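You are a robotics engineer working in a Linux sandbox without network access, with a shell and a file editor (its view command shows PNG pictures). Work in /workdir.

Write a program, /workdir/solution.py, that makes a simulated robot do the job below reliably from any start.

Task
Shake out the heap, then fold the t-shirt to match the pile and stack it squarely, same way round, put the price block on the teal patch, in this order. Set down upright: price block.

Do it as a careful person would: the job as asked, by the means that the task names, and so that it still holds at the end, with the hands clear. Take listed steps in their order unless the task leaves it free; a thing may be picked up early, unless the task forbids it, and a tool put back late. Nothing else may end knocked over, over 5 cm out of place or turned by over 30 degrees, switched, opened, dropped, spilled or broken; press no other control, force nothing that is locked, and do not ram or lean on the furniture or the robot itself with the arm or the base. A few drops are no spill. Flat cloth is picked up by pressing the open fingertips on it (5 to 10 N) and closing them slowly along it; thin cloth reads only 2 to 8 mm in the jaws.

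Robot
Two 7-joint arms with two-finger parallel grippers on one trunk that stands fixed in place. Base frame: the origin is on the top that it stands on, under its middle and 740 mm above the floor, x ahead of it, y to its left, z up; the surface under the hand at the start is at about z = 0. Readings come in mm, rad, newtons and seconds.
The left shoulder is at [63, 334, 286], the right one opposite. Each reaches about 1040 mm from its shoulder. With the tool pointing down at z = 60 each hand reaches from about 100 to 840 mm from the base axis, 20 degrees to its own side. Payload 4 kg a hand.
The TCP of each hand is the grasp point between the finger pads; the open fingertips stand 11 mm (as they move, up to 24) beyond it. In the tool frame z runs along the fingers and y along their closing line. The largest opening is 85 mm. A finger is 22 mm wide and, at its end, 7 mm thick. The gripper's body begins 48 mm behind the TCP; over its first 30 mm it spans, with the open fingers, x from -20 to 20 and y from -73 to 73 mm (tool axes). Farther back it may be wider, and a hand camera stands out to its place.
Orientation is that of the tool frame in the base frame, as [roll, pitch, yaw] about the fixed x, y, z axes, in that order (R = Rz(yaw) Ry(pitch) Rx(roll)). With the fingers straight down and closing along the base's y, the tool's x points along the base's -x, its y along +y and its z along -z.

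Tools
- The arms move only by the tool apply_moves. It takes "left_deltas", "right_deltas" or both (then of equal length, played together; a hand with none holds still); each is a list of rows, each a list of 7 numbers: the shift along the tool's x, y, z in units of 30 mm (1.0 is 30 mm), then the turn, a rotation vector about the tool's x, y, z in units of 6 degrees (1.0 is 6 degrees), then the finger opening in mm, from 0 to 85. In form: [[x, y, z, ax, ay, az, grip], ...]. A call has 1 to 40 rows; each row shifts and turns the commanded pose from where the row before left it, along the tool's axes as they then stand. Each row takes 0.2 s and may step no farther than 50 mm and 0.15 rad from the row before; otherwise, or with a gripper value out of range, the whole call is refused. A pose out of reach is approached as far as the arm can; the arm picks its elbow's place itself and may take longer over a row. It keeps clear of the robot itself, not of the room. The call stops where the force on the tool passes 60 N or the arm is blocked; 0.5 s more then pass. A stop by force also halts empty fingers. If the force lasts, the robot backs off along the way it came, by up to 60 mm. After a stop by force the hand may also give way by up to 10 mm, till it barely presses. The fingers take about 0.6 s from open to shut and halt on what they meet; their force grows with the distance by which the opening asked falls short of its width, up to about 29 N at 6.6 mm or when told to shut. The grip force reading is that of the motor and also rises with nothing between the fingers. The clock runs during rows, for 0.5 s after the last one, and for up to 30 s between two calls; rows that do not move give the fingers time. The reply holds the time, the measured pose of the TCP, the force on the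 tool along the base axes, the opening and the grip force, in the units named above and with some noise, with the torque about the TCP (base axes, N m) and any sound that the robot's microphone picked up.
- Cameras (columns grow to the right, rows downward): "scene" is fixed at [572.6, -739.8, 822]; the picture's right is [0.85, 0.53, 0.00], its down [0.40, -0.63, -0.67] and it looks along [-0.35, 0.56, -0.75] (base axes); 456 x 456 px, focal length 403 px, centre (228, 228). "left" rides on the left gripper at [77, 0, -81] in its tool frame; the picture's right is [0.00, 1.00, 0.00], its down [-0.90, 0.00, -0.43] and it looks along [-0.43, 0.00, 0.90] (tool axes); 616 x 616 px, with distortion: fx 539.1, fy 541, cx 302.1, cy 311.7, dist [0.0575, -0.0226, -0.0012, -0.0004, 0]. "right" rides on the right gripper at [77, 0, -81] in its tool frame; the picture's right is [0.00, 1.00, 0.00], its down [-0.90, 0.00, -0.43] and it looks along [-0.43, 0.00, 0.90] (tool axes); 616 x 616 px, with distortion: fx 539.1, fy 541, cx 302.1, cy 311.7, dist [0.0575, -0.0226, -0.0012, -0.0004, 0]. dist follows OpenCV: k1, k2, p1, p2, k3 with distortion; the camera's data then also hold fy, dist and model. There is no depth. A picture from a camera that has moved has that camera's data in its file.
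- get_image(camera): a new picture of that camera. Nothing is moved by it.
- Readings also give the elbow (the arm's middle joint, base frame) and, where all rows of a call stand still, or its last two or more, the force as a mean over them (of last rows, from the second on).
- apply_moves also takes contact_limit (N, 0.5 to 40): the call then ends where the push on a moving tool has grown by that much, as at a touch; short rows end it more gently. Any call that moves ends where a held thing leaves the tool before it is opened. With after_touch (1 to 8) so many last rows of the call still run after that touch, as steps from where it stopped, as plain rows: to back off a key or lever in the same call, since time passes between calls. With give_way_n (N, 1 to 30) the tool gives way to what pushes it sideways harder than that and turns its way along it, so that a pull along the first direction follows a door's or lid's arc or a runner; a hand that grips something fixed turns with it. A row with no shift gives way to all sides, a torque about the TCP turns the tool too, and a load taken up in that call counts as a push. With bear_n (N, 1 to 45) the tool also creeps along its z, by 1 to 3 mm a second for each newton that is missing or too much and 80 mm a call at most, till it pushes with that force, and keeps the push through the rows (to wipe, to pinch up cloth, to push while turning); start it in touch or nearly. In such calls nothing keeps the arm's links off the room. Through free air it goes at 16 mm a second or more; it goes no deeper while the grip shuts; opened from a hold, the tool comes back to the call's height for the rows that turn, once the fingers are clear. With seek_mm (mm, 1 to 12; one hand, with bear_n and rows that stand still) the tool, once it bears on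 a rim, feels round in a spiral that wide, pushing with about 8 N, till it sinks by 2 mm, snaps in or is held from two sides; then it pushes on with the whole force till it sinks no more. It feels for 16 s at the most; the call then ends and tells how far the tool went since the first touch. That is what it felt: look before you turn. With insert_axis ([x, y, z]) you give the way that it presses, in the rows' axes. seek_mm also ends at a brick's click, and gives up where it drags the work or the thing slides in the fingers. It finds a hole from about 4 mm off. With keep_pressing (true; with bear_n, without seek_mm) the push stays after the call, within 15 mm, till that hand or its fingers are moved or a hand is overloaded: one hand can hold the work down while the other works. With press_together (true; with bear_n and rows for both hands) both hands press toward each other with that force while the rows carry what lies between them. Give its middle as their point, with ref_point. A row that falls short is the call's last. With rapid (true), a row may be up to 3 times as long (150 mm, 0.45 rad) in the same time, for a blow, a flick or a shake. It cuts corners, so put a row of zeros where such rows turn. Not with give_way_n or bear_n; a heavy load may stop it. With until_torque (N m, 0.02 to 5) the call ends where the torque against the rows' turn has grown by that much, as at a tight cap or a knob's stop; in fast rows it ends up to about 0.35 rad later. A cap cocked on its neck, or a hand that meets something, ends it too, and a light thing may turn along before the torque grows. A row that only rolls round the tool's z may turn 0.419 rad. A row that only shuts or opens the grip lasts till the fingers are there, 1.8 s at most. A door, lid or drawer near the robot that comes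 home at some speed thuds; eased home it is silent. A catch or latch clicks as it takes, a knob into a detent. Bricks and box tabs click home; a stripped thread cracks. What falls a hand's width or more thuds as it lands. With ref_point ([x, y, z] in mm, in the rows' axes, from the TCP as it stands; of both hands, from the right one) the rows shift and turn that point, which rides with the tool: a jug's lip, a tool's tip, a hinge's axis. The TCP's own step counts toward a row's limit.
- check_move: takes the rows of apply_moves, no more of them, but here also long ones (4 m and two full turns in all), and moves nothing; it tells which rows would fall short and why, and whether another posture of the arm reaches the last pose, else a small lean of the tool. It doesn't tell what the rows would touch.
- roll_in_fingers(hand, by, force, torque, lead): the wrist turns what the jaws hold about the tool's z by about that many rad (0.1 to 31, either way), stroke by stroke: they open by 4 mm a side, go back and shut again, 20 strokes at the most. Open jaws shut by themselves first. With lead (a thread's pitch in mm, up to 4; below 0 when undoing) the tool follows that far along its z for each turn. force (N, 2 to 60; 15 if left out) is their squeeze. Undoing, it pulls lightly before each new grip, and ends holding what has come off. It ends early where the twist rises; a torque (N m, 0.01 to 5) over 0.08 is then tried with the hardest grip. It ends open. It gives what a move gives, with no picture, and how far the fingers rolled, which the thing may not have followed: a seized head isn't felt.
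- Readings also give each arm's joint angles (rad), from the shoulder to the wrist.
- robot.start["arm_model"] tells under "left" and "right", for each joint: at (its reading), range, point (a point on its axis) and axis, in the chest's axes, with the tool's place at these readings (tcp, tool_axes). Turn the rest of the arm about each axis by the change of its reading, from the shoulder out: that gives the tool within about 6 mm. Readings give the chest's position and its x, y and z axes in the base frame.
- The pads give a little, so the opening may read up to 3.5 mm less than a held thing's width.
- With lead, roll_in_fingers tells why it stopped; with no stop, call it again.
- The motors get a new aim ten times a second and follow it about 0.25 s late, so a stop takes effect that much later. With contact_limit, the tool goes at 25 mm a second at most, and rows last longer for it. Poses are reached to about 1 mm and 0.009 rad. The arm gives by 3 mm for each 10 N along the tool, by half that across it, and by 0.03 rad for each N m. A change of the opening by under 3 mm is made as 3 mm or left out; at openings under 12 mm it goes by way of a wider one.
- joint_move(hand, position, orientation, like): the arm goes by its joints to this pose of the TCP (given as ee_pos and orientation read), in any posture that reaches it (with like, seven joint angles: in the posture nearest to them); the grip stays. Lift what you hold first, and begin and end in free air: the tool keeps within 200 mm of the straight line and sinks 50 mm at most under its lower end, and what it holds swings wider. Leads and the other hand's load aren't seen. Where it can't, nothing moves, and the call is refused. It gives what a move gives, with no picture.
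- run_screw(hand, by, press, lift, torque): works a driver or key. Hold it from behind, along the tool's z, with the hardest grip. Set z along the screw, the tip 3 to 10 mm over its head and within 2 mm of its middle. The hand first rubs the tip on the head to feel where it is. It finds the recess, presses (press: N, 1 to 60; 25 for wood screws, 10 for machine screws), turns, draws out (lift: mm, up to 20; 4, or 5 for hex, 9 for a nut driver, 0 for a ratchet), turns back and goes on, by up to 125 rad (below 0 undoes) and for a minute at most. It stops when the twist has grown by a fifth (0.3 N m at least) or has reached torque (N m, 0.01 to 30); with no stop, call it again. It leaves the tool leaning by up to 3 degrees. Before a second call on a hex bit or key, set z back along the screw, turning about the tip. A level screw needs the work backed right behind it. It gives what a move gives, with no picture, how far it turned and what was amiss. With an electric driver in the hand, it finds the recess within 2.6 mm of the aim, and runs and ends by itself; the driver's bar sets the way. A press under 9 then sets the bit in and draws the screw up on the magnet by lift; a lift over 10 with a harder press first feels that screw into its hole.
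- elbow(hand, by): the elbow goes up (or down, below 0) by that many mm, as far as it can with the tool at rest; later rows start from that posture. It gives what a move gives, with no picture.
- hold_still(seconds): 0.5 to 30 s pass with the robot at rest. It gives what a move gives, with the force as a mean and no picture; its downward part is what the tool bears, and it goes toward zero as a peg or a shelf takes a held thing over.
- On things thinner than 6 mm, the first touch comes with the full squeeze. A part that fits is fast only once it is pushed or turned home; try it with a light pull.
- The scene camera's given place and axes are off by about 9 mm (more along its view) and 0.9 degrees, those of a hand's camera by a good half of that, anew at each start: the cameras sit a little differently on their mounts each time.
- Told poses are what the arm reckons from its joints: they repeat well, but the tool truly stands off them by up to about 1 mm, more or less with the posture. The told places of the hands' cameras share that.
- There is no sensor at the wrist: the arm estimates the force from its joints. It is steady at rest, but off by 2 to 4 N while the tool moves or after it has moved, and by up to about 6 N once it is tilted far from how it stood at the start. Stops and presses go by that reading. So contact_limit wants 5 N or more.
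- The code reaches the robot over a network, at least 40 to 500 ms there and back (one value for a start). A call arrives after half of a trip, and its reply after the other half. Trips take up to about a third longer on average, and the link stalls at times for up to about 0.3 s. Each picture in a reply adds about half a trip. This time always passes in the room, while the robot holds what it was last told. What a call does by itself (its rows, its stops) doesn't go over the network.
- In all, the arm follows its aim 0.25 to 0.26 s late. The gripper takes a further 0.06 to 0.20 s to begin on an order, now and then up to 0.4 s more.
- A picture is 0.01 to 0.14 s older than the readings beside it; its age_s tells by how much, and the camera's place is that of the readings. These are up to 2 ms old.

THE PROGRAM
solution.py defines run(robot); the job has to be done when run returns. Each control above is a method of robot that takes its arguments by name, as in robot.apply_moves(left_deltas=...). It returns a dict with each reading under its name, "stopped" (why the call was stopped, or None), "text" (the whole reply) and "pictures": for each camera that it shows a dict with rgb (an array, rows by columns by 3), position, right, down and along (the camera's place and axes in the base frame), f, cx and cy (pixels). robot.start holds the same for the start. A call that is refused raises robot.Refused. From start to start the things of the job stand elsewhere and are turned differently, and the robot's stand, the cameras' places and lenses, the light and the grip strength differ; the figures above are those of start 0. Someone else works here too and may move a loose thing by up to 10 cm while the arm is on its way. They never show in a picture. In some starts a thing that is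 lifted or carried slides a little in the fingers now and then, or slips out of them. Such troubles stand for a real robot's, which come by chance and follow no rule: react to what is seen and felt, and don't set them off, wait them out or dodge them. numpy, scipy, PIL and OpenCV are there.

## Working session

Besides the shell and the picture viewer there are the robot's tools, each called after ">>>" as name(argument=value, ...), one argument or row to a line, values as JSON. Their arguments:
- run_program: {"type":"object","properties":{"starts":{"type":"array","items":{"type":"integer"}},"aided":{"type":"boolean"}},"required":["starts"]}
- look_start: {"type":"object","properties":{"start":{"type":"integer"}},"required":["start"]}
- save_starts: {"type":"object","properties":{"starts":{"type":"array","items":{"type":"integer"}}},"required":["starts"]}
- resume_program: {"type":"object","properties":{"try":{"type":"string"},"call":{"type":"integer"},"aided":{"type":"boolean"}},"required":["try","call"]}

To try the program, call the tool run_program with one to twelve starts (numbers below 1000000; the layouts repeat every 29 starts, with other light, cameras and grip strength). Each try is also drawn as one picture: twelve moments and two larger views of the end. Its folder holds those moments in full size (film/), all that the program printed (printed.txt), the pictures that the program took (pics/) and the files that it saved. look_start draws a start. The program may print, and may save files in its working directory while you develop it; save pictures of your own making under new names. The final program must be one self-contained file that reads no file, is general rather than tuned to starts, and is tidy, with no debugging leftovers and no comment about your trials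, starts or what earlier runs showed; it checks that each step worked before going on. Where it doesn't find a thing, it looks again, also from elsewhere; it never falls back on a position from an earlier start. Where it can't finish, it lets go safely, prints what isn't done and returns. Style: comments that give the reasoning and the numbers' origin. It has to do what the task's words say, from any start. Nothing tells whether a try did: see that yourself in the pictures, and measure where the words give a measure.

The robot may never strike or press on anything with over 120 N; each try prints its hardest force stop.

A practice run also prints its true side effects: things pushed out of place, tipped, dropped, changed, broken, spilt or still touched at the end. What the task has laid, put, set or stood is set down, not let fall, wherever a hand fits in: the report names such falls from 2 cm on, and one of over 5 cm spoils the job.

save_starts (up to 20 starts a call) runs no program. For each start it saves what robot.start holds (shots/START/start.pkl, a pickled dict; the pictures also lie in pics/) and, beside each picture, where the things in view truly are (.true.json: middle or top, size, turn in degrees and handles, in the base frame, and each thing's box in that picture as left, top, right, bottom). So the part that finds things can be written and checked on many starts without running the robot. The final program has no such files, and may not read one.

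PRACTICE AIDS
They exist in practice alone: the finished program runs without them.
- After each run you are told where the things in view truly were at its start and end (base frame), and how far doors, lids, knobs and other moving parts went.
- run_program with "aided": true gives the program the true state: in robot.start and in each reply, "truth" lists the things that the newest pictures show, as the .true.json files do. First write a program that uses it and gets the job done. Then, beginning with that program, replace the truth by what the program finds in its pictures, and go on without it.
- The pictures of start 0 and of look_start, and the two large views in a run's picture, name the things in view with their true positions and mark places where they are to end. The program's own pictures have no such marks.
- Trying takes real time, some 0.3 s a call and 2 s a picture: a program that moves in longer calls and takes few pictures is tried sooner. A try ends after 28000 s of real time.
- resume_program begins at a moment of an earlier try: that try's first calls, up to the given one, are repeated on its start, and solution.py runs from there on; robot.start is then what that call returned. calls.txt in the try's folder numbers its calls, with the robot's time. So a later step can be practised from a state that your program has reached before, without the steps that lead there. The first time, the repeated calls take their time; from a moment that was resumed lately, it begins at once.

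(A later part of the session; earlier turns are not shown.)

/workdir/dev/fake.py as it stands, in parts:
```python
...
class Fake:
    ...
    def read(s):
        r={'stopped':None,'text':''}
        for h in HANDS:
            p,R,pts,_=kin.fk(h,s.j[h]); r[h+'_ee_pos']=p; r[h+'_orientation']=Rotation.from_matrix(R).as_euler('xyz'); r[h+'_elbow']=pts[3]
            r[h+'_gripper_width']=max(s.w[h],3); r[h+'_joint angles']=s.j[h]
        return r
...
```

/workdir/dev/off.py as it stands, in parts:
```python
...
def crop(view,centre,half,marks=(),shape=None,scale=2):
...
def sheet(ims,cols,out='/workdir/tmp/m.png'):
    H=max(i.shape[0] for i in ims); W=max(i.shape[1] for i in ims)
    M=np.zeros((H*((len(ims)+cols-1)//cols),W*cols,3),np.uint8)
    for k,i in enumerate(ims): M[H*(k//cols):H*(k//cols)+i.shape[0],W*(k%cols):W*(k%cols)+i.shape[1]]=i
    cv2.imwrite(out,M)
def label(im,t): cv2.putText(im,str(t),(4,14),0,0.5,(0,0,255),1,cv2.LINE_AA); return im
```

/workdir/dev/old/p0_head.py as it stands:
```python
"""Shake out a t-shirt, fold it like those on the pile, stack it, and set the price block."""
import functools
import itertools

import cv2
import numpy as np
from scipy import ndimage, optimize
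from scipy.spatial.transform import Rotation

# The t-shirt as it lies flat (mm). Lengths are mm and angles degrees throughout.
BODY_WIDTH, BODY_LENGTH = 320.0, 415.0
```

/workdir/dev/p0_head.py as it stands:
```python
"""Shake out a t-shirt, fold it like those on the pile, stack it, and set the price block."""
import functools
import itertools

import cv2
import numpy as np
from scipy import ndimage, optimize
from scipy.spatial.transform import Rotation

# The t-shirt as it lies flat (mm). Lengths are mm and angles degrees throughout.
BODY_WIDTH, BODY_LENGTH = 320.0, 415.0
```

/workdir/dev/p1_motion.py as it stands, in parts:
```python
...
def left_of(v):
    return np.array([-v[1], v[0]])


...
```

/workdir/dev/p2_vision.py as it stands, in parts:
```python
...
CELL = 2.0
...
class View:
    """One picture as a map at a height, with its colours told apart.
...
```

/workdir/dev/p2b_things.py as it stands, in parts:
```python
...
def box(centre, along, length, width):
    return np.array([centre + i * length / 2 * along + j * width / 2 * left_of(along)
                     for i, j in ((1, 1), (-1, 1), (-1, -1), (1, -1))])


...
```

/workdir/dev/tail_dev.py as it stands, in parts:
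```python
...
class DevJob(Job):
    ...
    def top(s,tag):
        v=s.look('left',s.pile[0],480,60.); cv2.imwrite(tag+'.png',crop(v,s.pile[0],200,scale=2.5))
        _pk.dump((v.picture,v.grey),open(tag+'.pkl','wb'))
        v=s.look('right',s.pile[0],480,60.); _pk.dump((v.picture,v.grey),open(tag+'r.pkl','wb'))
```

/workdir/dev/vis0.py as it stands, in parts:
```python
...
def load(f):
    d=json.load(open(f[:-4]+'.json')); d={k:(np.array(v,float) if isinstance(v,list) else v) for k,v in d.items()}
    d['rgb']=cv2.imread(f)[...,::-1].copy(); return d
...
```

```bash
cd /workdir; cat dev/p4_fold.py dev/p5_run.py; cat dev/e12.py dev/tail_log.py dev/tail_dev.py dev/ids.py dev/build.sh dev/off.py
```

```text
    # ----- folding

    def turn_over(self, grips, targets, landing, wipe=0.0, strictness=0.8):
        """Carry the gripped edge over to its targets. A fold rolls on at the lightest pull but never
        back, so the path stays under the 45 degree slope that ends at the target."""
        inward = unit(sum(targets[hand] - grips[hand][0] for hand in grips))
        held = self.pinch_edge(grips, 10 * inward, strictness)
        # A grip that had to be taken farther in ends that much sooner.
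        ways = {hand: targets[hand] + grips[hand][0] - 2 * held[hand][0] for hand in grips}
        far = min(np.linalg.norm(way) for way in ways.values())
        top = max(0.8 * far - 20, 5) / 1.7
        for done, z in ((top, landing + 10 + 0.9 * top), (far - 12, landing + 2), (far, landing)):
            self.carry({hand: held[hand][0] + done / far * ways[hand] for hand in grips}, z, 32)
        self.release(grips, wipe * inward if wipe else None)

    @staticmethod
    def flopped(body, view, side):
        """Whether a sleeve lies doubled back on top: it is short, and its cuff casts shadows."""
        up, across = np.moveaxis(body.own(MAP_XY), -1, 0)
        shade = view.light[body.shape & (up > 240) & (side * across > 150) & (distance_to(~body.shape) > 7)]
        return ((side * across[body.shape]).max() < 222 and len(shade) > 0
                and np.median(shade) - np.percentile(shade, 3) > 0.17)

    def brush_out(self, body, side):
        """Rake a sleeve that has flopped onto the back outward, just above the flat cloth."""
        arms, z = self.arms, 7.5
        start = np.array([*body.place(295, side * 105), z])
        pose = best_together({"right": arms.pinch_poses("right", start, body.up, 0.8)})["right"]
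        self.travel({"left": self.rest("left"), "right": shifted(pose, z=CLEAR - TIP)}, PINCH_OPENING)
        arms.to({"right": shifted(pose, z=40)}).to({"right": pose}, step=20)
        for across, z in ((205, z), (250, z + 8), (260, 100)):
            self.carry({"right": body.place(295, side * across)}, z, 25)
        arms.play()

    def open_sleeves(self, body, view):
        for _ in range(2):
            flopped = [side for side in (1, -1) if self.flopped(body, view, side)]
            if not flopped:
                break
            for side in flopped:
                self.brush_out(body, side)
            shape, view = self.find_shirt()
            body = Body(shape, body.place(0, 100), body.place(0, -100))
        if not body.lies_open(view):
            raise Trouble("the shirt no longer lies open")
        return body

    def fold_sleeve(self, body, side):
        """Mirror the sleeve's tip in the line of the fold; the whole side follows it."""
        outward = side * left_of(body.up)
        end = furthest(body.shape, outward + 0.15 * body.up, lambda p: body.own(p)[:, 0] > 230)
        point = middle(body.shape & (np.linalg.norm(MAP_XY - (end - 18 * outward), axis=-1) < 26))
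        point += outward * ((end - point) @ outward - 12)
        up, across = body.own(point)
        # The turn takes up some cloth, less for the second sleeve, which lands on the first. Drawn
        # 20 mm toward the collar, a sleeve also pulls the side seam in at the waist.
        target = body.place(up + 20, side * (self.pile[3] + 12 + 3 * side) - across)
        self.turn_over({"right": (point, outward)}, {"right": target}, 12 if side == 1 else 24, 20)

    def fold_corner(self, body, shape, side):
        """The hem's corner lags behind the sleeve: it either flips back outward or curls into a roll.
        Tells whether it had to be brought in."""
        outward = side * left_of(body.up)
        tip = furthest(shape, outward - 0.2 * body.up, lambda p: body.own(p)[:, 0] < 130)
        up, across = body.own(tip) * [1, side]
        if across < self.pile[3] / 2 + 5:
            return False
        if up > 22 and across > 112:
            target = body.place(16, side * 26)
            self.turn_over({"right": (tip - 13 * outward, outward)}, {"right": target}, 14, self.opt["cwipe"])
        else:
            edge = side * self.edges(body, shape, 15, 35)[side < 0]
            point = body.place(25, side * (edge - 11))
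            self.turn_over({"right": (point, outward)}, {"right": point - max(1.6 * (edge - 70), 35) * outward}, 14)
        return True

    def fold_sides(self, body, leeway):
        """Fold both sides onto the back, to the pile's width."""
        for side in (1, -1):
            self.fold_sleeve(body, side)
        shape, _ = self.find_shirt()
        for _ in range(2):
            if any([self.fold_corner(body, shape, side) for side in (1, -1)]):
                shape, _ = self.find_shirt()
        for low in (20, 110, 200, 330):
            left, right = self.edges(body, shape, low, low + 40)
            if max(left, -right) > self.pile[3] / 2 + 20 + leeway:
                raise Trouble("the sides are not folded in")
        return shape

    @staticmethod
    def edges(body, shape, low, high):
        """How far across the left and the right edge lie, between two heights of the body."""
        up, across = body.own(outline(shape)).T
        across = across[(up > low) & (up < high)]
        if len(across) < 8 or np.ptp(across) < 90:
            raise Trouble("the folded shirt has lost its shape")
        centre = (across.max() + across.min()) / 2
        return np.percentile(across[across > centre + 40], 75), np.percentile(across[across < centre - 40], 25)

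    def near_grips(self, body, shape, half, inset, closing):
        """Two grips at the end toward the robot, this far from its middle."""
        up, across = body.own(outline(shape)).T
        centre, grips = np.mean(self.edges(body, shape, up.min() + 30, up.min() + 60)), {}
        for hand, lane in zip(HANDS, (centre + half, centre - half)):
            edge = up[np.abs(across - lane) < 8]
            if not len(edge):
                raise Trouble("the folded shirt has lost its shape")
            grips[hand] = body.place(edge.min() + inset, lane), closing
        return grips

    def fold_across(self, body, shape, leeway):
        """Bring the hem up to just below the collar."""
        half, inset, closing = 52, 12, body.up
        centre = np.mean(self.edges(body, shape, 300, 370))
        top = self.opt["top"]
        targets = {hand: body.place(top, centre + side * half) for hand, side in zip(HANDS, (1, -1))}
        self.turn_over(self.near_grips(body, shape, half, inset, closing), targets, 18, strictness=0.5)
        shape, _ = self.find_shirt()
        length, width = np.ptp(body.own(outline(shape)), axis=0)
        if length > self.pile[2] + 35 + leeway or width > self.pile[3] + 45 + leeway:
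            raise Trouble("the shirt is not folded in half")
        return shape

    # ----- stacking

    def look_at_pile(self, height):
        for distance, yaw in ((490, 130), (570, 130), (540, 200)):
            view = self.look("left", self.pile[0], distance, height, yaw)
            for shape in view.garments():
                if value_at(shape, self.pile[0]) and view.whole(shape):
                    return shape, view
        raise Trouble("the pile is not to be seen")

    def measure_pile(self):
        """It may have been nudged since it was first seen."""
        shape, view = self.look_at_pile(PILE_RIM)
        self.pile = find_pile(view) or self.pile
        self.pile_print = find_print(view, shape) or self.pile_print

    def stack(self, body, shape):
        """Take the packet by its closed fold, which keeps it shut, and turn it over onto the pile."""
        for opening in (60, 70, 80):
            # One finger lands on the table 12 mm before the fold. All eight layers read 6 mm or more;
            # with less, a side flap is not caught and would fall open.
            grips = self.near_grips(body, shape, 48, opening / 2 - 12, body.up)
            self.pinch(grips, 0.8, 14, opening)
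            if min(self.arms.width(hand) for hand in HANDS) > (5.8 if opening < 80 else 3):
                return self.lay_on_pile(grips, body.up)
            self.release(HANDS)
            shape, _ = self.find_shirt()
        raise Trouble("the fingers get no hold of the packet")

    def lay_on_pile(self, grips, forward, lying=1):
        start = (grips["left"][0] + grips["right"][0]) / 2
        half = np.linalg.norm(grips["left"][0] - start)
        centre, along, length, _ = self.pile
        hanging, z = 220, self.held_at("left")[2]
        lean, loose, wipe, low, short = self.opt["lay"]

        def line(place, forward):
            return {hand: place + side * half * left_of(forward) for hand, side in zip(HANDS, (1, -1))}

        high = PILE_TOP + hanging + 45
        last = centre + (length / 2 - short) * along
        first = last - (hanging + 10) * along
        self.been_on_pile = True
        self.carry(line(start + lying * 0.4 * hanging * forward, forward), z + 0.65 * hanging, 32)
        self.carry(line(start + lying * 0.7 * hanging * forward, forward), high, 32)
        self.carry(line(first, along), high)
        self.arms.fingers(HANDS, 0, 0, 0, 0, 0).play()  # a second for the swinging to die down
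        self.check_hold(HANDS)
        for back, z, part in ((hanging + 10, hanging + 12, 0), (110, 115, 0.5), (20, low + 14, 1), (0, low, 1)):
            self.carry(line(last - back * along, along), PILE_TOP + z, 25, -part * lean * along)
        self.release(HANDS, wipe * along, loose, -lean * along)

    def stack_faults(self):
        """By how many mm the stacked shirt exceeds each of its limits."""
        shape, view = self.look_at_pile(PILE_TOP + 14)
        centre, along, length, width = self.pile
        length, width = length + 9, width + 7  # the pile is that much larger below its rounded top
        axes = np.array([along, left_of(along)]).T
        ahead, across = ((outline(shape) - centre) @ axes).T
        sides = [side * across[(side * across > 50) & (np.abs(ahead) < length / 2 - 25)] for side in (1, -1)]
        fold = ahead[(ahead > 50) & (np.abs(across) < width / 2 - 15)]
        faults = {"size": max(abs(np.ptp(ahead) - length), abs(np.ptp(across) - width)) - 25,
                  "edges": max(np.abs(ahead).max() - length / 2, np.abs(across).max() - width / 2) - 25,
                  "sticking out": max(edge.max() - np.median(edge) for edge in (*sides, fold)) - 15,
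                  "collar": 100}
        printed = find_print(view, shape)
        if printed and self.pile_print:
            # The collar lies 130 mm from the print, so it swings that far as the print turns.
            shift = (printed[0] - self.pile_print[0]) @ axes
            aside = shift[1] - 130 * np.sin(np.radians(printed[1] - self.pile_print[1]))
            faults["collar"] = max(abs(aside - (across.max() + across.min()) / 2) - 22, abs(shift[0] + 5) - 25)
        return faults

    def fold_and_stack(self):
        """A stack that is not neat is taken off again. At first it has to keep well within its limits."""
        for margin in (3, 3, 0, 0, 0, -20):
            try:
                body = self.open_sleeves(*self.shake_out())
                shape = self.fold_across(body, self.fold_sides(body, -margin), -margin)
                self.measure_pile()
                self.stack(body, shape)
                faults = self.stack_faults()
            except Trouble:
                self.let_go()
                continue
            if max(faults.values()) < -margin:
                return
        raise Hopeless("the shirt is not stacked neatly")

    # ----- the price block

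    def set_block(self):
        patch = self.seek(find_patch, "teal patch", BOARD_TOP, self.pile[0] + 120 * self.pile[1], 420)
        near = patch[0] + 150 * left_of(self.pile[1])
        for _ in range(6):
            near, along = self.seek(find_block, "price block", BLOCK_TOP, near, 480)
            yaw = (bearing(along) - 10) % 180 + 100
            block = find_block(self.look("left", near, 270, BLOCK_TOP, yaw))
            if block is None:
                continue
            # The patch is 12 mm wider than the block on each side.
            if np.linalg.norm(block[0] - patch[0]) < 7 and abs(block[1] @ patch[1]) > 0.98:
                return
            try:
                self.move_block(block, patch)
                near = patch[0]
            except Trouble:
                self.arms.fingers(["left"], 72, 72, 72).play()
        raise Trouble("the price block is not on the teal patch")

    def move_block(self, block, patch):
        """Take the block by its ends and carry it just clear of the board, where a slip does no harm."""
        arms = self.arms
        yaw = (bearing(block[1]) - 10) % 180 + 100
        turn = (bearing(patch[1]) - bearing(block[1]) + 90) % 180 - 90
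        height = BLOCK_TOP - 3  # the fingertips then end 10 mm above the table

        def at(place, z, yaw, tilt):
            return np.array([*place, z, yaw, *(tilt * heading(yaw))])

        # The tool keeps one tilt throughout, so that the block stays upright.
        def cost(tilt):
            ends = at(block[0], height, yaw, tilt), at(patch[0], height, yaw + turn, tilt)
            return 5 * sum(arms.strain("left", end[:3], end[3], end[4:]) for end in ends) + abs(tilt)

        tilt = min(range(-30, 31, 2), key=cost)
        arms.to({"left": at(block[0], BLOCK_TOP + 30, yaw, tilt)}, 72).play()
        arms.to({"left": at(block[0], height, yaw, tilt)}, step=5).play(guarded=True, contact_limit=8)
        if arms.pose["left"][2] > height + 5:
            raise Trouble("the fingers met something")
        arms.fingers(["left"], 56, 48, 40, 40).play()
        if not 44 < arms.width("left") < 54:
            raise Trouble("the block is not in the fingers")
        # Round the pile: first out to the patch's distance, then sideways.
        corner = block[0] + self.pile[1] * max(0, (patch[0] - block[0]) @ self.pile[1])
        for place, heading_then in ((block[0], yaw), (corner, yaw), (patch[0], yaw + turn)):
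            arms.to({"left": at(place, height + BOARD_TOP + 10, heading_then, tilt)}, step=25)
        arms.play()
        arms.to({"left": at(patch[0], height - 1, yaw + turn, tilt)}, step=1.5).play(guarded=True, contact_limit=6)
        arms.fingers(["left"], 50, 60, 72, 72).to({"left": shifted(arms.end["left"], z=70)}, step=25).play()



STARTS=[0,1,2,3,4,5,7,8,10,14,21,24]
LAY=[(0,14,28,18,28),(0,30,50,22,25),(42,24,35,18,22),(24,18,35,20,24)]
class DevJob2(DevJob):
    n=0; m=0
    def shake(s,hands): Job.shake(s,hands)
    def let_go(s):
        import sys
        e=sys.exc_info()[1]; print(' trouble',s.robot.n,f'v{s.k}',e); log('   == TROUBLE',e,_tb.format_exc(limit=-4)); super().let_go()
    def shake_out(s):
        if s.n>=2: raise Hopeless('enough')
        b,v=super().shake_out(); s.opt=dict(lay=LAY[(s.i+2*s.n)%4],cwipe=(12,0)[(s.i//2+s.n)%2],top=(388,372)[(s.i//3+s.n)%2]); s.n+=1
        print('open',f'v{s.k}',int(_time.time()-_T0),I([b.width,b.length]),*s.opt.values()); return b,v
    def fold_across(s,body,shape,leeway):
        log(' strip',f'v{s.k}',[I(s.edges(body,shape,u,u+40)) for u in (20,110,200,330)])
        return super().fold_across(body,shape,leeway)
    def look_at_pile(s,height):
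        s.seen=super().look_at_pile(height); return s.seen
    def measure(s,tag):
        f=Job.stack_faults(s); shape,v=s.seen; s.m+=1
        cv2.imwrite(f'top{s.m}.png',crop(v,s.pile[0],170,scale=2.5)); _pk.dump((v.picture,v.grey,s.pile,s.pile_print,s.robot.truth),open(f'top{s.m}.pkl','wb'))
        print(f' top{s.m}',tag,I(f.values()),'z',[t['top_z'] for t in s.robot.truth if 'neck' in t]); s.scene(f'top{s.m}')
        return f
    def fold_at(s):
        centre,along=s.pile[:2]; p=outline(s.seen[0])-centre
        return float(np.median((p@along)[(p@along>50)&(np.abs(p@left_of(along))<60)]))
    def over(s,ahead,z):
        centre,along=s.pile[:2]; a=s.arms
        pose=best_together({'left':a.pinch_poses('left',np.array([*(centre+ahead*along),PILE_TOP+z]),left_of(along),0.8)})['left']
        s.travel({'right':s.rest('right'),'left':shifted(pose,z=70)},85); return pose
    def iron(s):
        centre,along=s.pile[:2]; a=s.arms; f=s.fold_at(); z=26-13   # open tips stand 13 less out
        pose=s.over(f-100,z); a.to({'left':pose},step=20)
        a.to({'left':pose+np.r_[115*along,0,0,0,0]},step=14); a.to({'left':shifted(a.end['left'],z=70)},step=25).play()
    def pat(s):
        a=s.arms; pose=s.over(s.fold_at()-28,14-13); a.to({'left':shifted(pose,z=40)}).to({'left':pose},step=8); a.fingers(['left'],85,85)
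        a.to({'left':shifted(pose,z=70)},step=25).play()
    def relay(s):
        centre,along=s.pile[:2]; f=s.fold_at()
        grips={h:(centre+(f-22)*along+side*48*left_of(along),along) for h,side in zip(HANDS,(1,-1))}
        s.pinch(grips,0.8,PILE_TOP+18,60); w=[s.arms.width(h) for h in HANDS]
        s.opt['lay']=LAY[(s.i+1+s.i//4)%4]; print('  relay',w,s.opt['lay'])
        if min(w)<4: s.release(HANDS); return
        s.lay_on_pile(grips,along,-1)
    def stack_faults(s):
        f=s.measure('laid')
        for op in ((s.iron,s.pat) if s.i//4%2==s.n%2 else (s.pat,s.iron)):
            op(); f=s.measure(op.__name__)
        if s.n<2:
            s.relay(); f=s.measure('relaid'); f['forced']=100
        return f
def run(robot):
    r=Proxy(robot); job=DevJob2(r); job.limit=7500
    job.i=STARTS.index(start_id(robot))
    try:
        job.survey(); _pk.dump(job.state(),open('state.pkl','wb'))
        log('   == pile',I(job.pile[0]),round(bearing(job.pile[1]),1),I(job.pile[2:]),'spot',I(job.spot),'edge',job.edge)
        try: job.fold_and_stack()
        except Hopeless as e: print(e)
        job.set_block(); print('block set')
    except (Exception,Late) as e:
        print('ended',r.n,repr(e)); log(_tb.format_exc())


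# ======================= development only =======================
import time as _time, os as _os
_T0 = _time.time()
def log(*a):
    with open('log.txt', 'a') as f: print(*a, file=f)
def I(v): return [int(round(float(x))) for x in v]
class Proxy:
    def __init__(s, r):
        s.r, s.start, s.Refused, s.n, s.truth, s.pics = r, r.start, r.Refused, 0, r.start.get('truth'), 0
    def thing(s, name):
        return [t for t in s.truth or [] if name in t['name']]
    def __getattr__(s, name):
        def call(**kw):
            import sys
            who = [f.f_code.co_name for f in (sys._getframe(k) for k in range(1, 6) if k < len(__import__('inspect').stack(0)))
                   if f.f_code.co_name not in ('_call', 'play')][:2]
            rep = getattr(s.r, name)(**kw)
            if name != 'check_move': s.n += 1
            n = len(kw.get('left_deltas') or kw.get('right_deltas') or [])
            o = {k: v for k, v in kw.items() if 'deltas' not in k and k not in ('position','orientation','like')}
            parts = []
            if 'left_ee_pos' in rep:
                for h in HANDS:
                    if h + '_deltas' in kw or name != 'apply_moves':
                        a = Arms.__new__(Arms); a.pose = {}; a._take(rep)
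                        parts.append(f"{h[0].upper()}{I(a.pose[h])} f{I(rep[h + '_force'])} w={rep[h + '_gripper_width']} e{int(rep[h + '_elbow'][2])}")
            extra = [l[:160] for l in rep.get('text', '').split('\n') if l and ':' not in l[:26] and 'allow a turn' not in l and not l.startswith('stopped') and l != 'taken' and 'so far' not in l]
            log(f"#{s.n} [{_time.time() - _T0:4.0f}s t={rep.get('time')}] {'<'.join(who)} {n or name} {o or ''} {(rep.get('stopped') or '')[:90]}", *parts, *extra)
            if rep.get('truth'):
                s.truth = rep['truth']
                for t in s.truth:
                    if 'neck' in t and name == 'get_image':
                        log('      ', [I(c) for c in t['own_corners']], 'neck', I(t['neck']), 'open', t['lies_open'], 'top', t['top_z'])
            return rep
        return call

import traceback as _tb, pickle as _pk
def crop(view,centre,half,marks=(),shape=None,scale=1.5):
    im=np.clip(view.rgb,0,255).astype(np.uint8)[...,::-1]
    i,j=((np.array(centre)-MAP_CORNER)/CELL).astype(int); h=int(half/CELL)
    im=np.pad(im,((h,h),(h,h),(0,0)))[i:i+2*h,j:j+2*h]; im=cv2.resize(im,None,fx=scale,fy=scale,interpolation=cv2.INTER_CUBIC)
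    px=lambda p:tuple(int(v) for v in (((np.array(p[:2])-MAP_CORNER)/CELL-[i-h,j-h]+.5)*scale)[::-1])
    for p,d in marks:
        cv2.line(im,px(p-18*d),px(p+18*d),(0,0,255),1,cv2.LINE_AA); cv2.circle(im,px(p),2,(0,0,255),-1)
    return im[::-1,::-1].copy()
class Late(BaseException): pass
class DevJob(Job):
    k=0; last=None; limit=5000; opt={}
    def save(s,tag,marks=()):
        view,c,k=s.last; cv2.imwrite(f'v{k:02d}.png',crop(view,c,330,marks))
    def find_shirt(s,*a,**k):
        shape,view=super().find_shirt(*a,**k)
        s.k+=1; s.last=view,s.shirt_at.copy(),s.k; s.save('')
        _pk.dump((view.picture,view.grey,np.packbits(shape)),open(f'v{s.k:02d}.pkl','wb'))
        log(f'   == v{s.k:02d} area {area(shape):.0f} at {I(s.shirt_at)} whole {view.whole(shape)}'); s.marks=[]
        if _time.time()-_T0>s.limit: raise Late()
        return shape,view
    def pinch(s,grips,*a,**k):
        s.marks=getattr(s,'marks',[])+list(grips.values())
        if s.last: s.save('',s.marks)
        log('   == pinch',{h:(I(p),I([bearing(d)])) for h,(p,d) in grips.items()})
        return super().pinch(grips,*a,**k)
    def scene(s,tag):
        p=s.robot.get_image(camera='scene')['pictures']['scene']
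        cv2.imwrite(f's{s.robot.n:03d}_{tag}.png',p['rgb'][...,::-1])
    def shake(s,hands):
        super().shake(hands); s.scene('shaken')
    def state(s):
        return {k:getattr(s,k) for k in ('grey','mount','pile','spot','edge','shirt_at')}
    def top(s,tag):
        v=s.look('left',s.pile[0],480,60.); cv2.imwrite(tag+'.png',crop(v,s.pile[0],200,scale=2.5))
        _pk.dump((v.picture,v.grey),open(tag+'.pkl','wb'))
        v=s.look('right',s.pile[0],480,60.); _pk.dump((v.picture,v.grey),open(tag+'r.pkl','wb'))
START_IDS={6548: 0, 6557: 1, 12410: 2, 2969: 3, 19029: 4, 22059: 5, 10903: 6, 18113: 7, 5290: 8, 7777: 9, 18175: 10, 17243: 11, 9825: 12, 8211: 13, 17864: 14, 18105: 15, 19127: 16, 12620: 17, 18434: 18, 29537: 19, 6327: 20, 12553: 21, 19005: 22, 5915: 23, 13118: 24, 17156: 25, 26249: 26, 18277: 27, 6938: 28, 3152: 29, 12238: 30, 9508: 31, 18901: 32, 18174: 33, 19129: 34, 7892: 35, 18600: 36, 19013: 37, 9146: 38, 19527: 39}
def start_id(robot): return START_IDS.get(int(round(robot.start["pictures"]["scene"]["position"].sum()*10)),-1)
#!/bin/sh
cd /workdir/dev; cat p0_head.py p1_motion.py p2_vision.py p2b_things.py p3_job.py p4_fold.py p5_run.py "$@" > ../solution.py
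import sys,glob,json; sys.path.insert(0,'/workdir/dev')
exec(''.join(open('/workdir/dev/'+f).read() for f in ['p0_head.py','p1_motion.py','p2_vision.py','p2b_things.py','p3_job.py','p4_fold.py','p5_run.py']))
from vis0 import load
def crop(view,centre,half,marks=(),shape=None,scale=2):
    im=np.clip(view.rgb,0,255).astype(np.uint8)[...,::-1]
    i,j=((np.array(centre)-MAP_CORNER)/CELL).astype(int); h=int(half/CELL)
    im=np.pad(im,((h,h),(h,h),(0,0)))[i:i+2*h,j:j+2*h]; im=cv2.resize(im,None,fx=scale,fy=scale,interpolation=cv2.INTER_CUBIC)
    px=lambda p:tuple(int(v) for v in (((np.array(p[:2])-MAP_CORNER)/CELL-[i-h,j-h]+.5)*scale)[::-1])
    if shape is not None:
        for p in outline(shape): cv2.circle(im,px(p),0,(255,0,0))
    for p,c in marks: cv2.circle(im,px(p),4,c,-1)
    return im[::-1,::-1].copy()
def sheet(ims,cols,out='/workdir/tmp/m.png'):
    H=max(i.shape[0] for i in ims); W=max(i.shape[1] for i in ims)
    M=np.zeros((H*((len(ims)+cols-1)//cols),W*cols,3),np.uint8)
    for k,i in enumerate(ims): M[H*(k//cols):H*(k//cols)+i.shape[0],W*(k%cols):W*(k%cols)+i.shape[1]]=i
    cv2.imwrite(out,M)
def label(im,t): cv2.putText(im,str(t),(4,14),0,0.5,(0,0,255),1,cv2.LINE_AA); return im
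```

```bash
cd /workdir; cat dev/sheet.py dev/zoom.py; ls runs | tail -15; for s in 0 1 2 3 4 5 7 8 10 14 21 24; do echo "--- $s"; cat runs/017_start$s/printed.txt | cut -c1-150 | head -30; done
```

```text
import sys,glob,cv2,numpy as np
# sheet.py RUN SIZE COLS start[:from-to]...
run,size,cols=sys.argv[1],int(sys.argv[2]),int(sys.argv[3]); rows=[]
for a in sys.argv[4:]:
    s,_,rg=a.partition(':'); fs=sorted(glob.glob(f'/workdir/runs/{run}_start{s}/v[0-9]*.png'))+sorted(glob.glob(f'/workdir/runs/{run}_start{s}/top*.png'))
    if rg: lo,hi=[int(x) if x else None for x in rg.split(',')]; fs=fs[lo:hi]
    ims=[]
    for f in fs:
        im=cv2.resize(cv2.imread(f),(size,size),interpolation=cv2.INTER_AREA); cv2.putText(im,s+' '+f.split('/')[-1][:-4],(3,13),0,0.45,(255,0,0),1,cv2.LINE_AA); ims.append(im)
    while len(ims)%cols: ims.append(np.zeros((size,size,3),np.uint8))
    rows+=[np.hstack(ims[i:i+cols]) for i in range(0,len(ims),cols)]
cv2.imwrite('/workdir/tmp/m.png',np.vstack(rows))
exec(open('/workdir/dev/off.py').read())
import pickle
# zoom.py COLS HALF SCALE run/start/k ...
ims=[]
for a in sys.argv[4:]:
    run,s,k=a.split('/'); d=f'/workdir/runs/{run}_start{s}/'
    t=pickle.load(open(d+(f'v{int(k):02d}' if k.isdigit() else k)+'.pkl','rb')); v=View(t[0],t[1],4. if k.isdigit() else 60.)
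    if len(t)>2: sh=np.unpackbits(t[2])[:MAP_SHAPE[0]*MAP_SHAPE[1]].reshape(MAP_SHAPE)>0; c=MAP_XY[sh]; c=(c.min(0)+c.max(0))/2
    else: c=pickle.load(open(d+'state.pkl','rb'))['pile'][0]
    h=int(sys.argv[2]); sc=float(sys.argv[3]); im=crop(v,c,h,scale=sc)
    for g in range(-200,201,50):
        p=int((h+g)/CELL*sc); cv2.line(im,(p,0),(p,6),(255,0,0)); cv2.line(im,(0,p),(6,p),(255,0,0)); cv2.line(im,(p,im.shape[0]-7),(p,im.shape[0]),(255,0,0))
    ims.append(label(im,a))
sheet(ims,int(sys.argv[1]))
016_start5
016_start7
016_start8
017_start0
017_start1
017_start10
017_start14
017_start2
017_start21
017_start24
017_start3
017_start4
017_start5
017_start7
017_start8
--- 0
open v6 1535 [319, 438] (0, 14, 28, 18, 28) 12 388
 top1 laid [16, 5, -6, 5] z [81.0]
 top2 pat [16, 5, -6, 4] z [80.0]
 top3 iron [-5, 7, -3, 21] z [96.0]
  relay [6.1, 3.8] (0, 30, 50, 22, 25)
 top4 relaid [-9, -7, -1, 27] z [94.0]
open v16 4840 [304, 429] (42, 24, 35, 18, 22) 0 372
 top5 laid [-5, -6, -6, 21] z [89.0]
 top6 iron [-5, 0, -8, 5] z [85.0]
 top7 pat [-5, 0, -8, 4] z [85.0]
enough
block set
--- 1
open v6 1494 [319, 428] (0, 30, 50, 22, 25) 12 388
 top1 laid [2, -8, -7, -7] z [82.0]
 top2 pat [2, -10, -7, -9] z [82.0]
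 top3 iron [4, 2, 3, 100] z [107.0]
  relay [7.9, 7.9] (42, 24, 35, 18, 22)
 top4 relaid [8, -7, -5, 100] z [116.0]
open v14 4435 [306, 424] (24, 18, 35, 20, 24) 0 372
 top5 laid [-4, -6, -5, -8] z [89.0]
 top6 iron [2, 2, -1, 5] z [84.0]
 top7 pat [0, 0, -3, 3] z [82.0]
enough
ended 265 Trouble('the teal patch is not to be seen')
--- 2
open v6 1297 [318, 439] (42, 24, 35, 18, 22) 0 388
 top1 laid [2, -8, 1, 14] z [87.0]
 top2 pat [2, -8, 1, 14] z [86.0]
 top3 iron [6, -8, -5, 2] z [83.0]
  relay [5.3, 7.9] (24, 18, 35, 20, 24)
 top4 relaid [10, -6, -1, 8] z [82.0]
 trouble 230 v18 the left hand fell short
 trouble 234 v19 the left hand fell short
open v24 5972 [319, 436] (0, 14, 28, 18, 28) 12 372
 top5 laid [6, 6, -1, -21] z [84.0]
 top6 iron [22, 32, 25, 100] z [92.0]
 top7 pat [22, 32, 27, 100] z [92.0]
enough
ended 343 Trouble('the teal patch is not to be seen')
--- 3
open v6 1405 [319, 440] (24, 18, 35, 20, 24) 0 372
 top1 laid [-1, -4, -7, -1] z [87.0]
 top2 pat [-1, -5, -7, -1] z [87.0]
 top3 iron [9, 6, 2, 48] z [95.0]
  relay [2.4, 8.8] (0, 14, 28, 18, 28)
 top4 relaid [5, -1, -3, 49] z [97.0]
open v14 3945 [311, 428] (0, 30, 50, 22, 25) 12 388
 top5 laid [-3, -12, -2, 21] z [86.0]
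 top6 iron [-3, -10, -6, 4] z [86.0]
 top7 pat [-3, -10, -7, 4] z [86.0]
enough
block set
--- 4
open v6 1288 [319, 440] (0, 14, 28, 18, 28) 12 372
 top1 laid [16, 3, 2, 1] z [82.0]
 top2 iron [41, 24, 30, 100] z [81.0]
 top3 pat [41, 22, 30, 100] z [81.0]
  relay [2.4, 0.4] (42, 24, 35, 18, 22)
 top4 relaid [55, 23, 1, 7] z [81.0]
open v19 5099 [320, 441] (42, 24, 35, 18, 22) 0 388
 top5 laid [-15, -10, -9, 7] z [87.0]
 top6 pat [-15, -9, -9, 7] z [85.0]
 top7 iron [1, 6, 4, 31] z [88.0]
enough
block set
--- 5
open v11 2918 [316, 440] (0, 30, 50, 22, 25) 12 372
 trouble 129 v13 the shirt no longer lies open
open v15 3259 [313, 441] (24, 18, 35, 20, 24) 0 388
 trouble 147 v16 the shirt no longer lies open
enough
block set
--- 7
open v6 1303 [319, 440] (42, 24, 35, 18, 22) 0 388
 top1 laid [-7, -12, -4, 1] z [86.0]
 top2 iron [4, 3, 9, 100] z [97.0]
 top3 pat [2, 2, 8, 100] z [97.0]
  relay [6.9, 7.9] (0, 14, 28, 18, 28)
 top4 relaid [0, 5, 10, 100] z [92.0]
open v14 4073 [316, 441] (0, 14, 28, 18, 28) 12 372
 top5 laid [-7, -9, -7, -4] z [83.0]
 top6 pat [-6, -9, -7, -4] z [82.0]
 top7 iron [-6, -10, -8, -6] z [82.0]
block set
--- 8
open v6 1369 [311, 432] (24, 18, 35, 20, 24) 0 388
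 top1 laid [1, -5, -6, -9] z [91.0]
 top2 iron [-4, 3, 3, 100] z [103.0]
 top3 pat [-4, 2, 3, 100] z [104.0]
  relay [3.6, 7.2] (0, 30, 50, 22, 25)
 top4 relaid [-7, -1, -1, 39] z [109.0]
 trouble 183 v13 the arms would meet
 trouble 186 v14 the arms would meet
open v22 5857 [316, 439] (0, 30, 50, 22, 25) 12 372
 top5 laid [1, -8, 0, -2] z [86.0]
 top6 pat [3, -7, 0, -4] z [85.0]
 top7 iron [3, -7, 0, -3] z [84.0]
enough
ended 330 Trouble('the price block is not to be seen')
--- 10
open v5 1037 [317, 444] (0, 14, 28, 18, 28) 12 388
 trouble 73 v6 the shirt no longer lies open
open v8 1443 [321, 438] (42, 24, 35, 18, 22) 0 372
 top1 laid [7, 5, -7, 14] z [83.0]
 top2 iron [3, -9, -10, 1] z [91.0]
 top3 pat [-1, -13, -11, 0] z [92.0]
enough
block set
--- 14
open v5 1060 [321, 436] (0, 30, 50, 22, 25) 12 372
 trouble 102 v9 the shirt is not folded in half
open v18 3923 [314, 426] (24, 18, 35, 20, 24) 0 388
 top1 laid [-2, -12, -9, -11] z [91.0]
 top2 iron [2, 12, -1, 31] z [88.0]
 top3 pat [2, 12, -1, 32] z [88.0]
enough
block set
--- 21
open v6 1324 [313, 420] (42, 24, 35, 18, 22) 0 372
 top1 laid [-2, 5, -7, -10] z [103.0]
 top2 pat [-4, 5, -8, -3] z [87.0]
 top3 iron [15, 29, 6, 31] z [85.0]
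  relay [4.4, 6.5] (0, 30, 50, 22, 25)
 top4 relaid [49, 12, 18, 67] z [87.0]
open v17 5657 [316, 428] (0, 14, 28, 18, 28) 12 388
 top5 laid [6, 1, -5, -5] z [82.0]
 top6 iron [11, 25, 13, 100] z [91.0]
 top7 pat [11, 25, 14, 100] z [90.0]
enough
ended 292 Trouble('the teal patch is not to be seen')
--- 24
open v6 1470 [317, 440] (24, 18, 35, 20, 24) 0 372
 top1 laid [-2, -9, -10, 17] z [82.0]
 top2 pat [0, -9, -11, 17] z [82.0]
 top3 iron [7, -8, -8, 6] z [82.0]
  relay [4.9, 4.3] (42, 24, 35, 18, 22)
 top4 relaid [13, 9, 5, 13] z [83.0]
open v15 5201 [316, 439] (0, 30, 50, 22, 25) 12 388
 top5 laid [-12, -15, -8, -11] z [88.0]
 top6 iron [9, 15, 17, 100] z [98.0]
 top7 pat [7, 16, 15, 100] z [98.0]
enough
block set
```

```bash
cd /workdir; python3 dev/sheet.py 017 260 6 5
```

```text
(no output)
```

View /workdir/tmp/m.png

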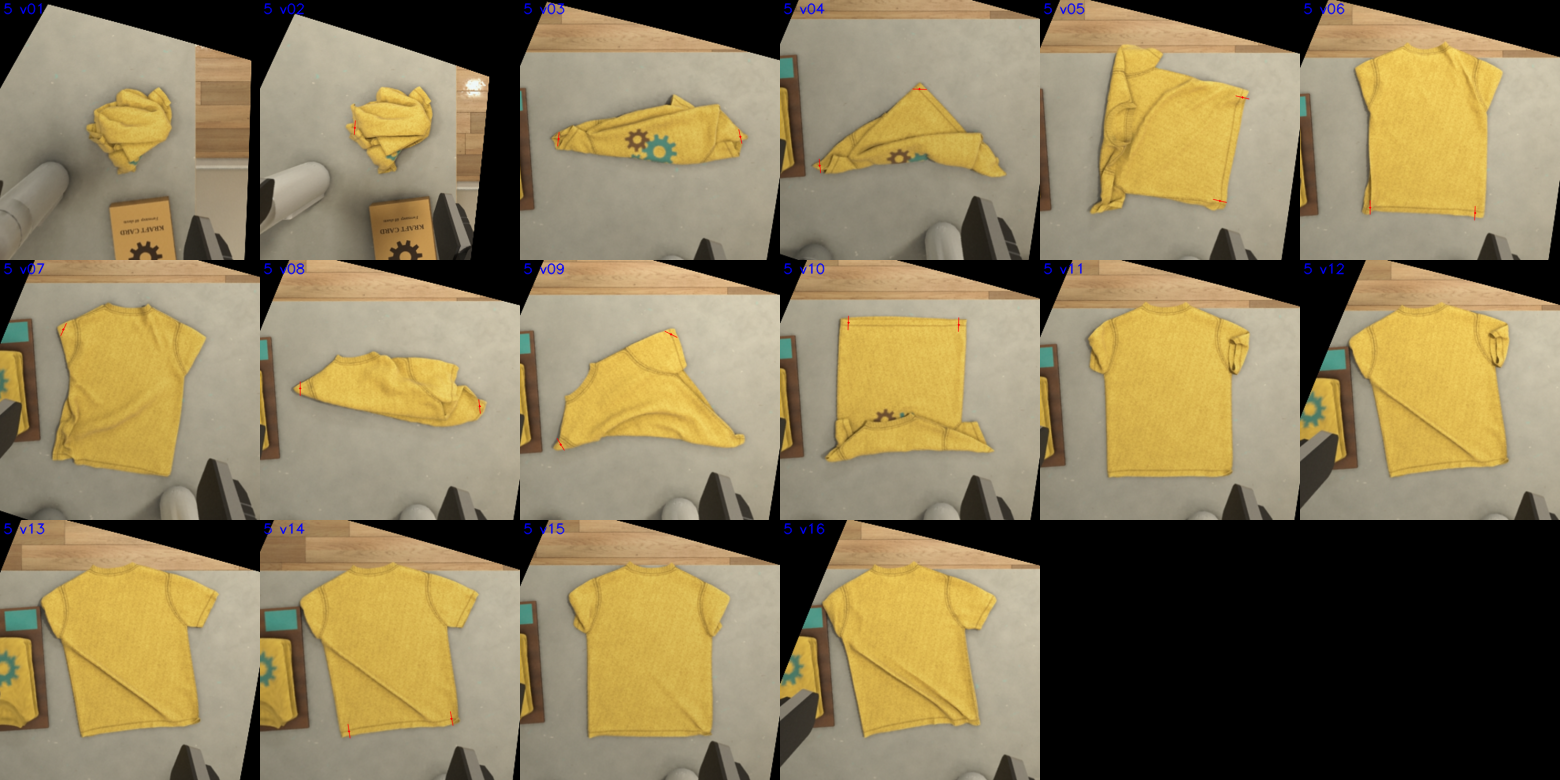

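```bash
cd /workdir; python3 dev/sheet.py 017 250 6 10:3,9 14:4,10 2:15,21 8:10,16; grep -n -A3 "brush_out" runs/017_start5/log.txt | grep brush | cut -c1-200;  grep "brush" runs/017_start10/log.txt | cut -c1-200; grep -c brush runs/01[5-7]_start*/log.txt | grep -v ":0"
```

```text
171:#121 [2943s t=407.3] call<brush_out 16   R[485, 19, 125, 92, 0, 0] f[0, 0, 1] w=36.4 e597
173:#123 [2959s t=415.1] call<brush_out 15   R[496, -502, 123, 92, 0, 0] f[-1, 1, 2] w=36.4 e636
179:#127 [2987s t=426.3] call<brush_out 16   R[558, -420, 124, 100, 0, 0] f[1, 0, 0] w=35.5 e621
209:#143 [3286s t=484.2] call<brush_out 16   R[483, 14, 125, 92, 0, 0] f[0, 1, -1] w=36.4 e601
211:#145 [3297s t=491.6] call<brush_out 16   R[488, -507, 124, 92, 0, 0] f[0, 1, 0] w=36.0 e639
#71 [1069s t=217.4] call<brush_out 16   R[556, -421, 123, 92, 0, 0] f[0, 1, 1] w=35.7 e618
#87 [1480s t=280.5] call<brush_out 16   R[544, 76, 124, 92, 0, 0] f[0, 0, 0] w=36.4 e534
runs/015_start1/log.txt:1
runs/015_start11/log.txt:2
runs/015_start12/log.txt:1
runs/015_start2/log.txt:1
runs/015_start21/log.txt:2
runs/015_start24/log.txt:1
runs/015_start3/log.txt:2
runs/015_start4/log.txt:2
runs/015_start7/log.txt:1
runs/015_start8/log.txt:1
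runs/016_start0/log.txt:1
runs/016_start1/log.txt:1
runs/016_start11/log.txt:1
runs/016_start12/log.txt:1
runs/016_start2/log.txt:2
runs/016_start21/log.txt:2
runs/016_start24/log.txt:2
runs/016_start3/log.txt:3
runs/016_start4/log.txt:2
runs/016_start5/log.txt:1
runs/016_start7/log.txt:1
runs/016_start8/log.txt:1
runs/017_start0/log.txt:1
runs/017_start1/log.txt:1
runs/017_start10/log.txt:2
runs/017_start14/log.txt:4
runs/017_start2/log.txt:4
runs/017_start21/log.txt:3
runs/017_start24/log.txt:3
runs/017_start3/log.txt:1
runs/017_start4/log.txt:4
runs/017_start5/log.txt:5
runs/017_start7/log.txt:4
runs/017_start8/log.txt:3
```

View /workdir/tmp/m.png

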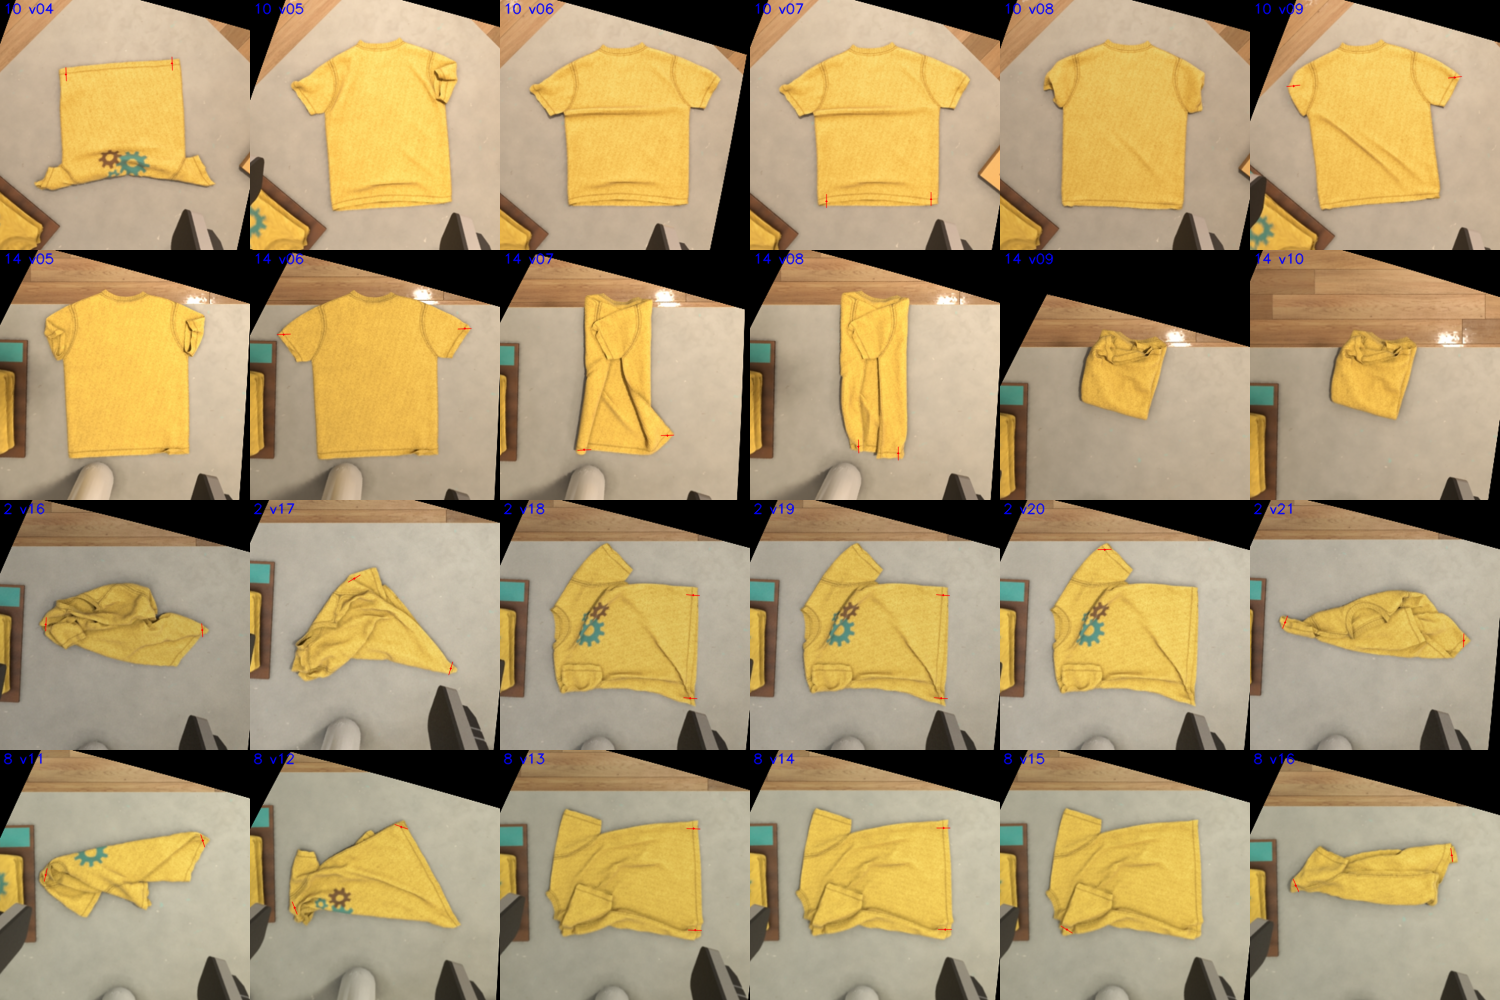

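```bash
cd /workdir; cat > tmp/a.py <<'E'
exec(open('/workdir/dev/off.py').read())
import pickle,re,pprint
t=pickle.load(open('runs/017_start3/top1.pkl','rb'))
for x in t[4]: print(x)
ims=[]
for s in [0,1,2,3,4,7,8,10,14,21,24]:
    txt=open(f'runs/017_start{s}/printed.txt').read()
    opt=None
    for l in txt.split('\n'):
        if l.startswith('open'): opt=l.split('] ')[1]
        m=re.match(r' top(\d) laid (.*) z',l)
        if m:
            pic,grey,pile,pp,truth=pickle.load(open(f'runs/017_start{s}/top{m[1]}.pkl','rb'))
            v=View(pic,grey,60.); im=crop(v,pile[0],160,scale=1.9)
            c,al,L,W=pile; ax=np.array([al,left_of(al)]).T
            sh=[x for x in truth if 'neck' in x][0]
            px=lambda p:tuple(int(im.shape[0]/2-q) for q in ((np.array(p[:2])-c)/CELL*1.9)[::-1])
            cv2.polylines(im,[np.array([px(p) for p in box(c,al,229,189)])],True,(255,0,0),1)
            cv2.circle(im,px(sh['neck']),3,(0,0,255),-1)
            label(im,f'{s}/{m[1]} {opt}'); ims.append(im)
            print(s,m[1],opt,m[2],'size',sh.get('size'),'mid',np.round((np.array(sh.get('middle',sh.get('top',[0,0])))[:2]-c)@ax),'neck',np.round((np.array(sh['neck'][:2])-c)@ax),sh['neck'][2],'pile',round(L),round(W))
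sheet(ims,5)
E
python3 tmp/a.py
```

```text
{'name': 'rumpled yellow t-shirt', 'centre': [352.0, -4.0, 61.0], 'corners': [[461.0, -80.0, 77.0], [442.0, 82.0, 61.0], [233.0, 94.0, 41.0], [235.0, -103.0, 52.0]], 'top_z': 87.0, 'own_corners': [[312.0, -64.0, 58.0], [282.0, 84.0, 37.0], [277.0, -22.0, 58.0], [309.0, 28.0, 53.0]], 'lies_open': 0.33, 'neck': [219.0, -5.0, 42.0]}
{'name': 'price block', 'centre': [561.0, 94.0, 17.0], 'size': [50.0, 26.0, 34.0], 'yaw': 91.0, 'tilt': 0, 'foot_top_z': [0.0, 34.0]}
{'name': 'teal patch', 'top': [496.0, -63.0, 6.0], 'size': [80.0, 50.0], 'yaw': 93.0}
{'name': 'folded yellow t-shirt', 'centre': [341.0, -10.0, 37.0], 'size': [189.0, 229.0, 21.0], 'yaw': 94.0, 'tilt': 0, 'foot_top_z': [27.0, 48.0]}
{'name': 'folded yellow t-shirt', 'centre': [332.0, -13.0, 16.0], 'size': [189.0, 229.0, 21.0], 'yaw': 93.0, 'tilt': 0, 'foot_top_z': [4.0, 28.0]}
0 1 (0, 14, 28, 18, 28) 12 388 [16, 5, -6, 5] size None mid [-352. -106.] neck [-116.   25.] 49.0 pile 219 182
0 5 (42, 24, 35, 18, 22) 0 372 [-5, -6, -6, 21] size None mid [-337. -112.] neck [-123.   10.] 44.0 pile 223 182
1 1 (0, 30, 50, 22, 25) 12 388 [2, -8, -7, -7] size None mid [-242.   23.] neck [-102.    2.] 49.0 pile 220 182
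1 5 (24, 18, 35, 20, 24) 0 372 [-4, -6, -5, -8] size None mid [-242.   23.] neck [-109.  -12.] 49.0 pile 220 182
2 1 (42, 24, 35, 18, 22) 0 388 [2, -8, 1, 14] size None mid [-344.   26.] neck [-123.   -7.] 24.0 pile 220 180
2 5 (0, 14, 28, 18, 28) 12 372 [6, 6, -1, -21] size None mid [-344.   26.] neck [-100.    5.] 49.0 pile 220 180
3 1 (24, 18, 35, 20, 24) 0 372 [-1, -4, -7, -1] size None mid [-341.   32.] neck [-123.   14.] 42.0 pile 220 182
3 5 (0, 30, 50, 22, 25) 12 388 [-3, -12, -2, 21] size None mid [-341.   38.] neck [-124.    6.] 32.0 pile 219 181
4 1 (0, 14, 28, 18, 28) 12 372 [16, 3, 2, 1] size None mid [-344.  -66.] neck [-111.   36.] 49.0 pile 220 182
4 5 (42, 24, 35, 18, 22) 0 388 [-15, -10, -9, 7] size None mid [-295. -106.] neck [-120.   22.] 48.0 pile 228 188
7 1 (42, 24, 35, 18, 22) 0 388 [-7, -12, -4, 1] size None mid [-331. -145.] neck [-120.    6.] 43.0 pile 221 180
7 5 (0, 14, 28, 18, 28) 12 372 [-7, -9, -7, -4] size None mid [-331. -148.] neck [-118.   10.] 45.0 pile 220 180
8 1 (24, 18, 35, 20, 24) 0 388 [1, -5, -6, -9] size None mid [-352.   10.] neck [-119.    5.] 48.0 pile 220 181
8 5 (0, 30, 50, 22, 25) 12 372 [1, -8, 0, -2] size None mid [-353.   11.] neck [-117.  -15.] 48.0 pile 219 181
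10 1 (42, 24, 35, 18, 22) 0 372 [7, 5, -7, 14] size None mid [-236.   43.] neck [-123.  -19.] 20.0 pile 221 187
14 1 (24, 18, 35, 20, 24) 0 388 [-2, -12, -9, -11] size None mid [-250.   33.] neck [-115.   -4.] 49.0 pile 220 182
21 1 (42, 24, 35, 18, 22) 0 372 [-2, 5, -7, -10] size None mid [-249.  -69.] neck [-101.   -3.] 26.0 pile 219 182
21 5 (0, 14, 28, 18, 28) 12 388 [6, 1, -5, -5] size None mid [-275.  -82.] neck [-106.  -37.] 49.0 pile 220 183
24 1 (24, 18, 35, 20, 24) 0 372 [-2, -9, -10, 17] size None mid [-333. -264.] neck [-127.   -1.] 26.0 pile 220 181
24 5 (0, 30, 50, 22, 25) 12 388 [-12, -15, -8, -11] size None mid [-336. -262.] neck [-116.   -7.] 49.0 pile 221 182
```

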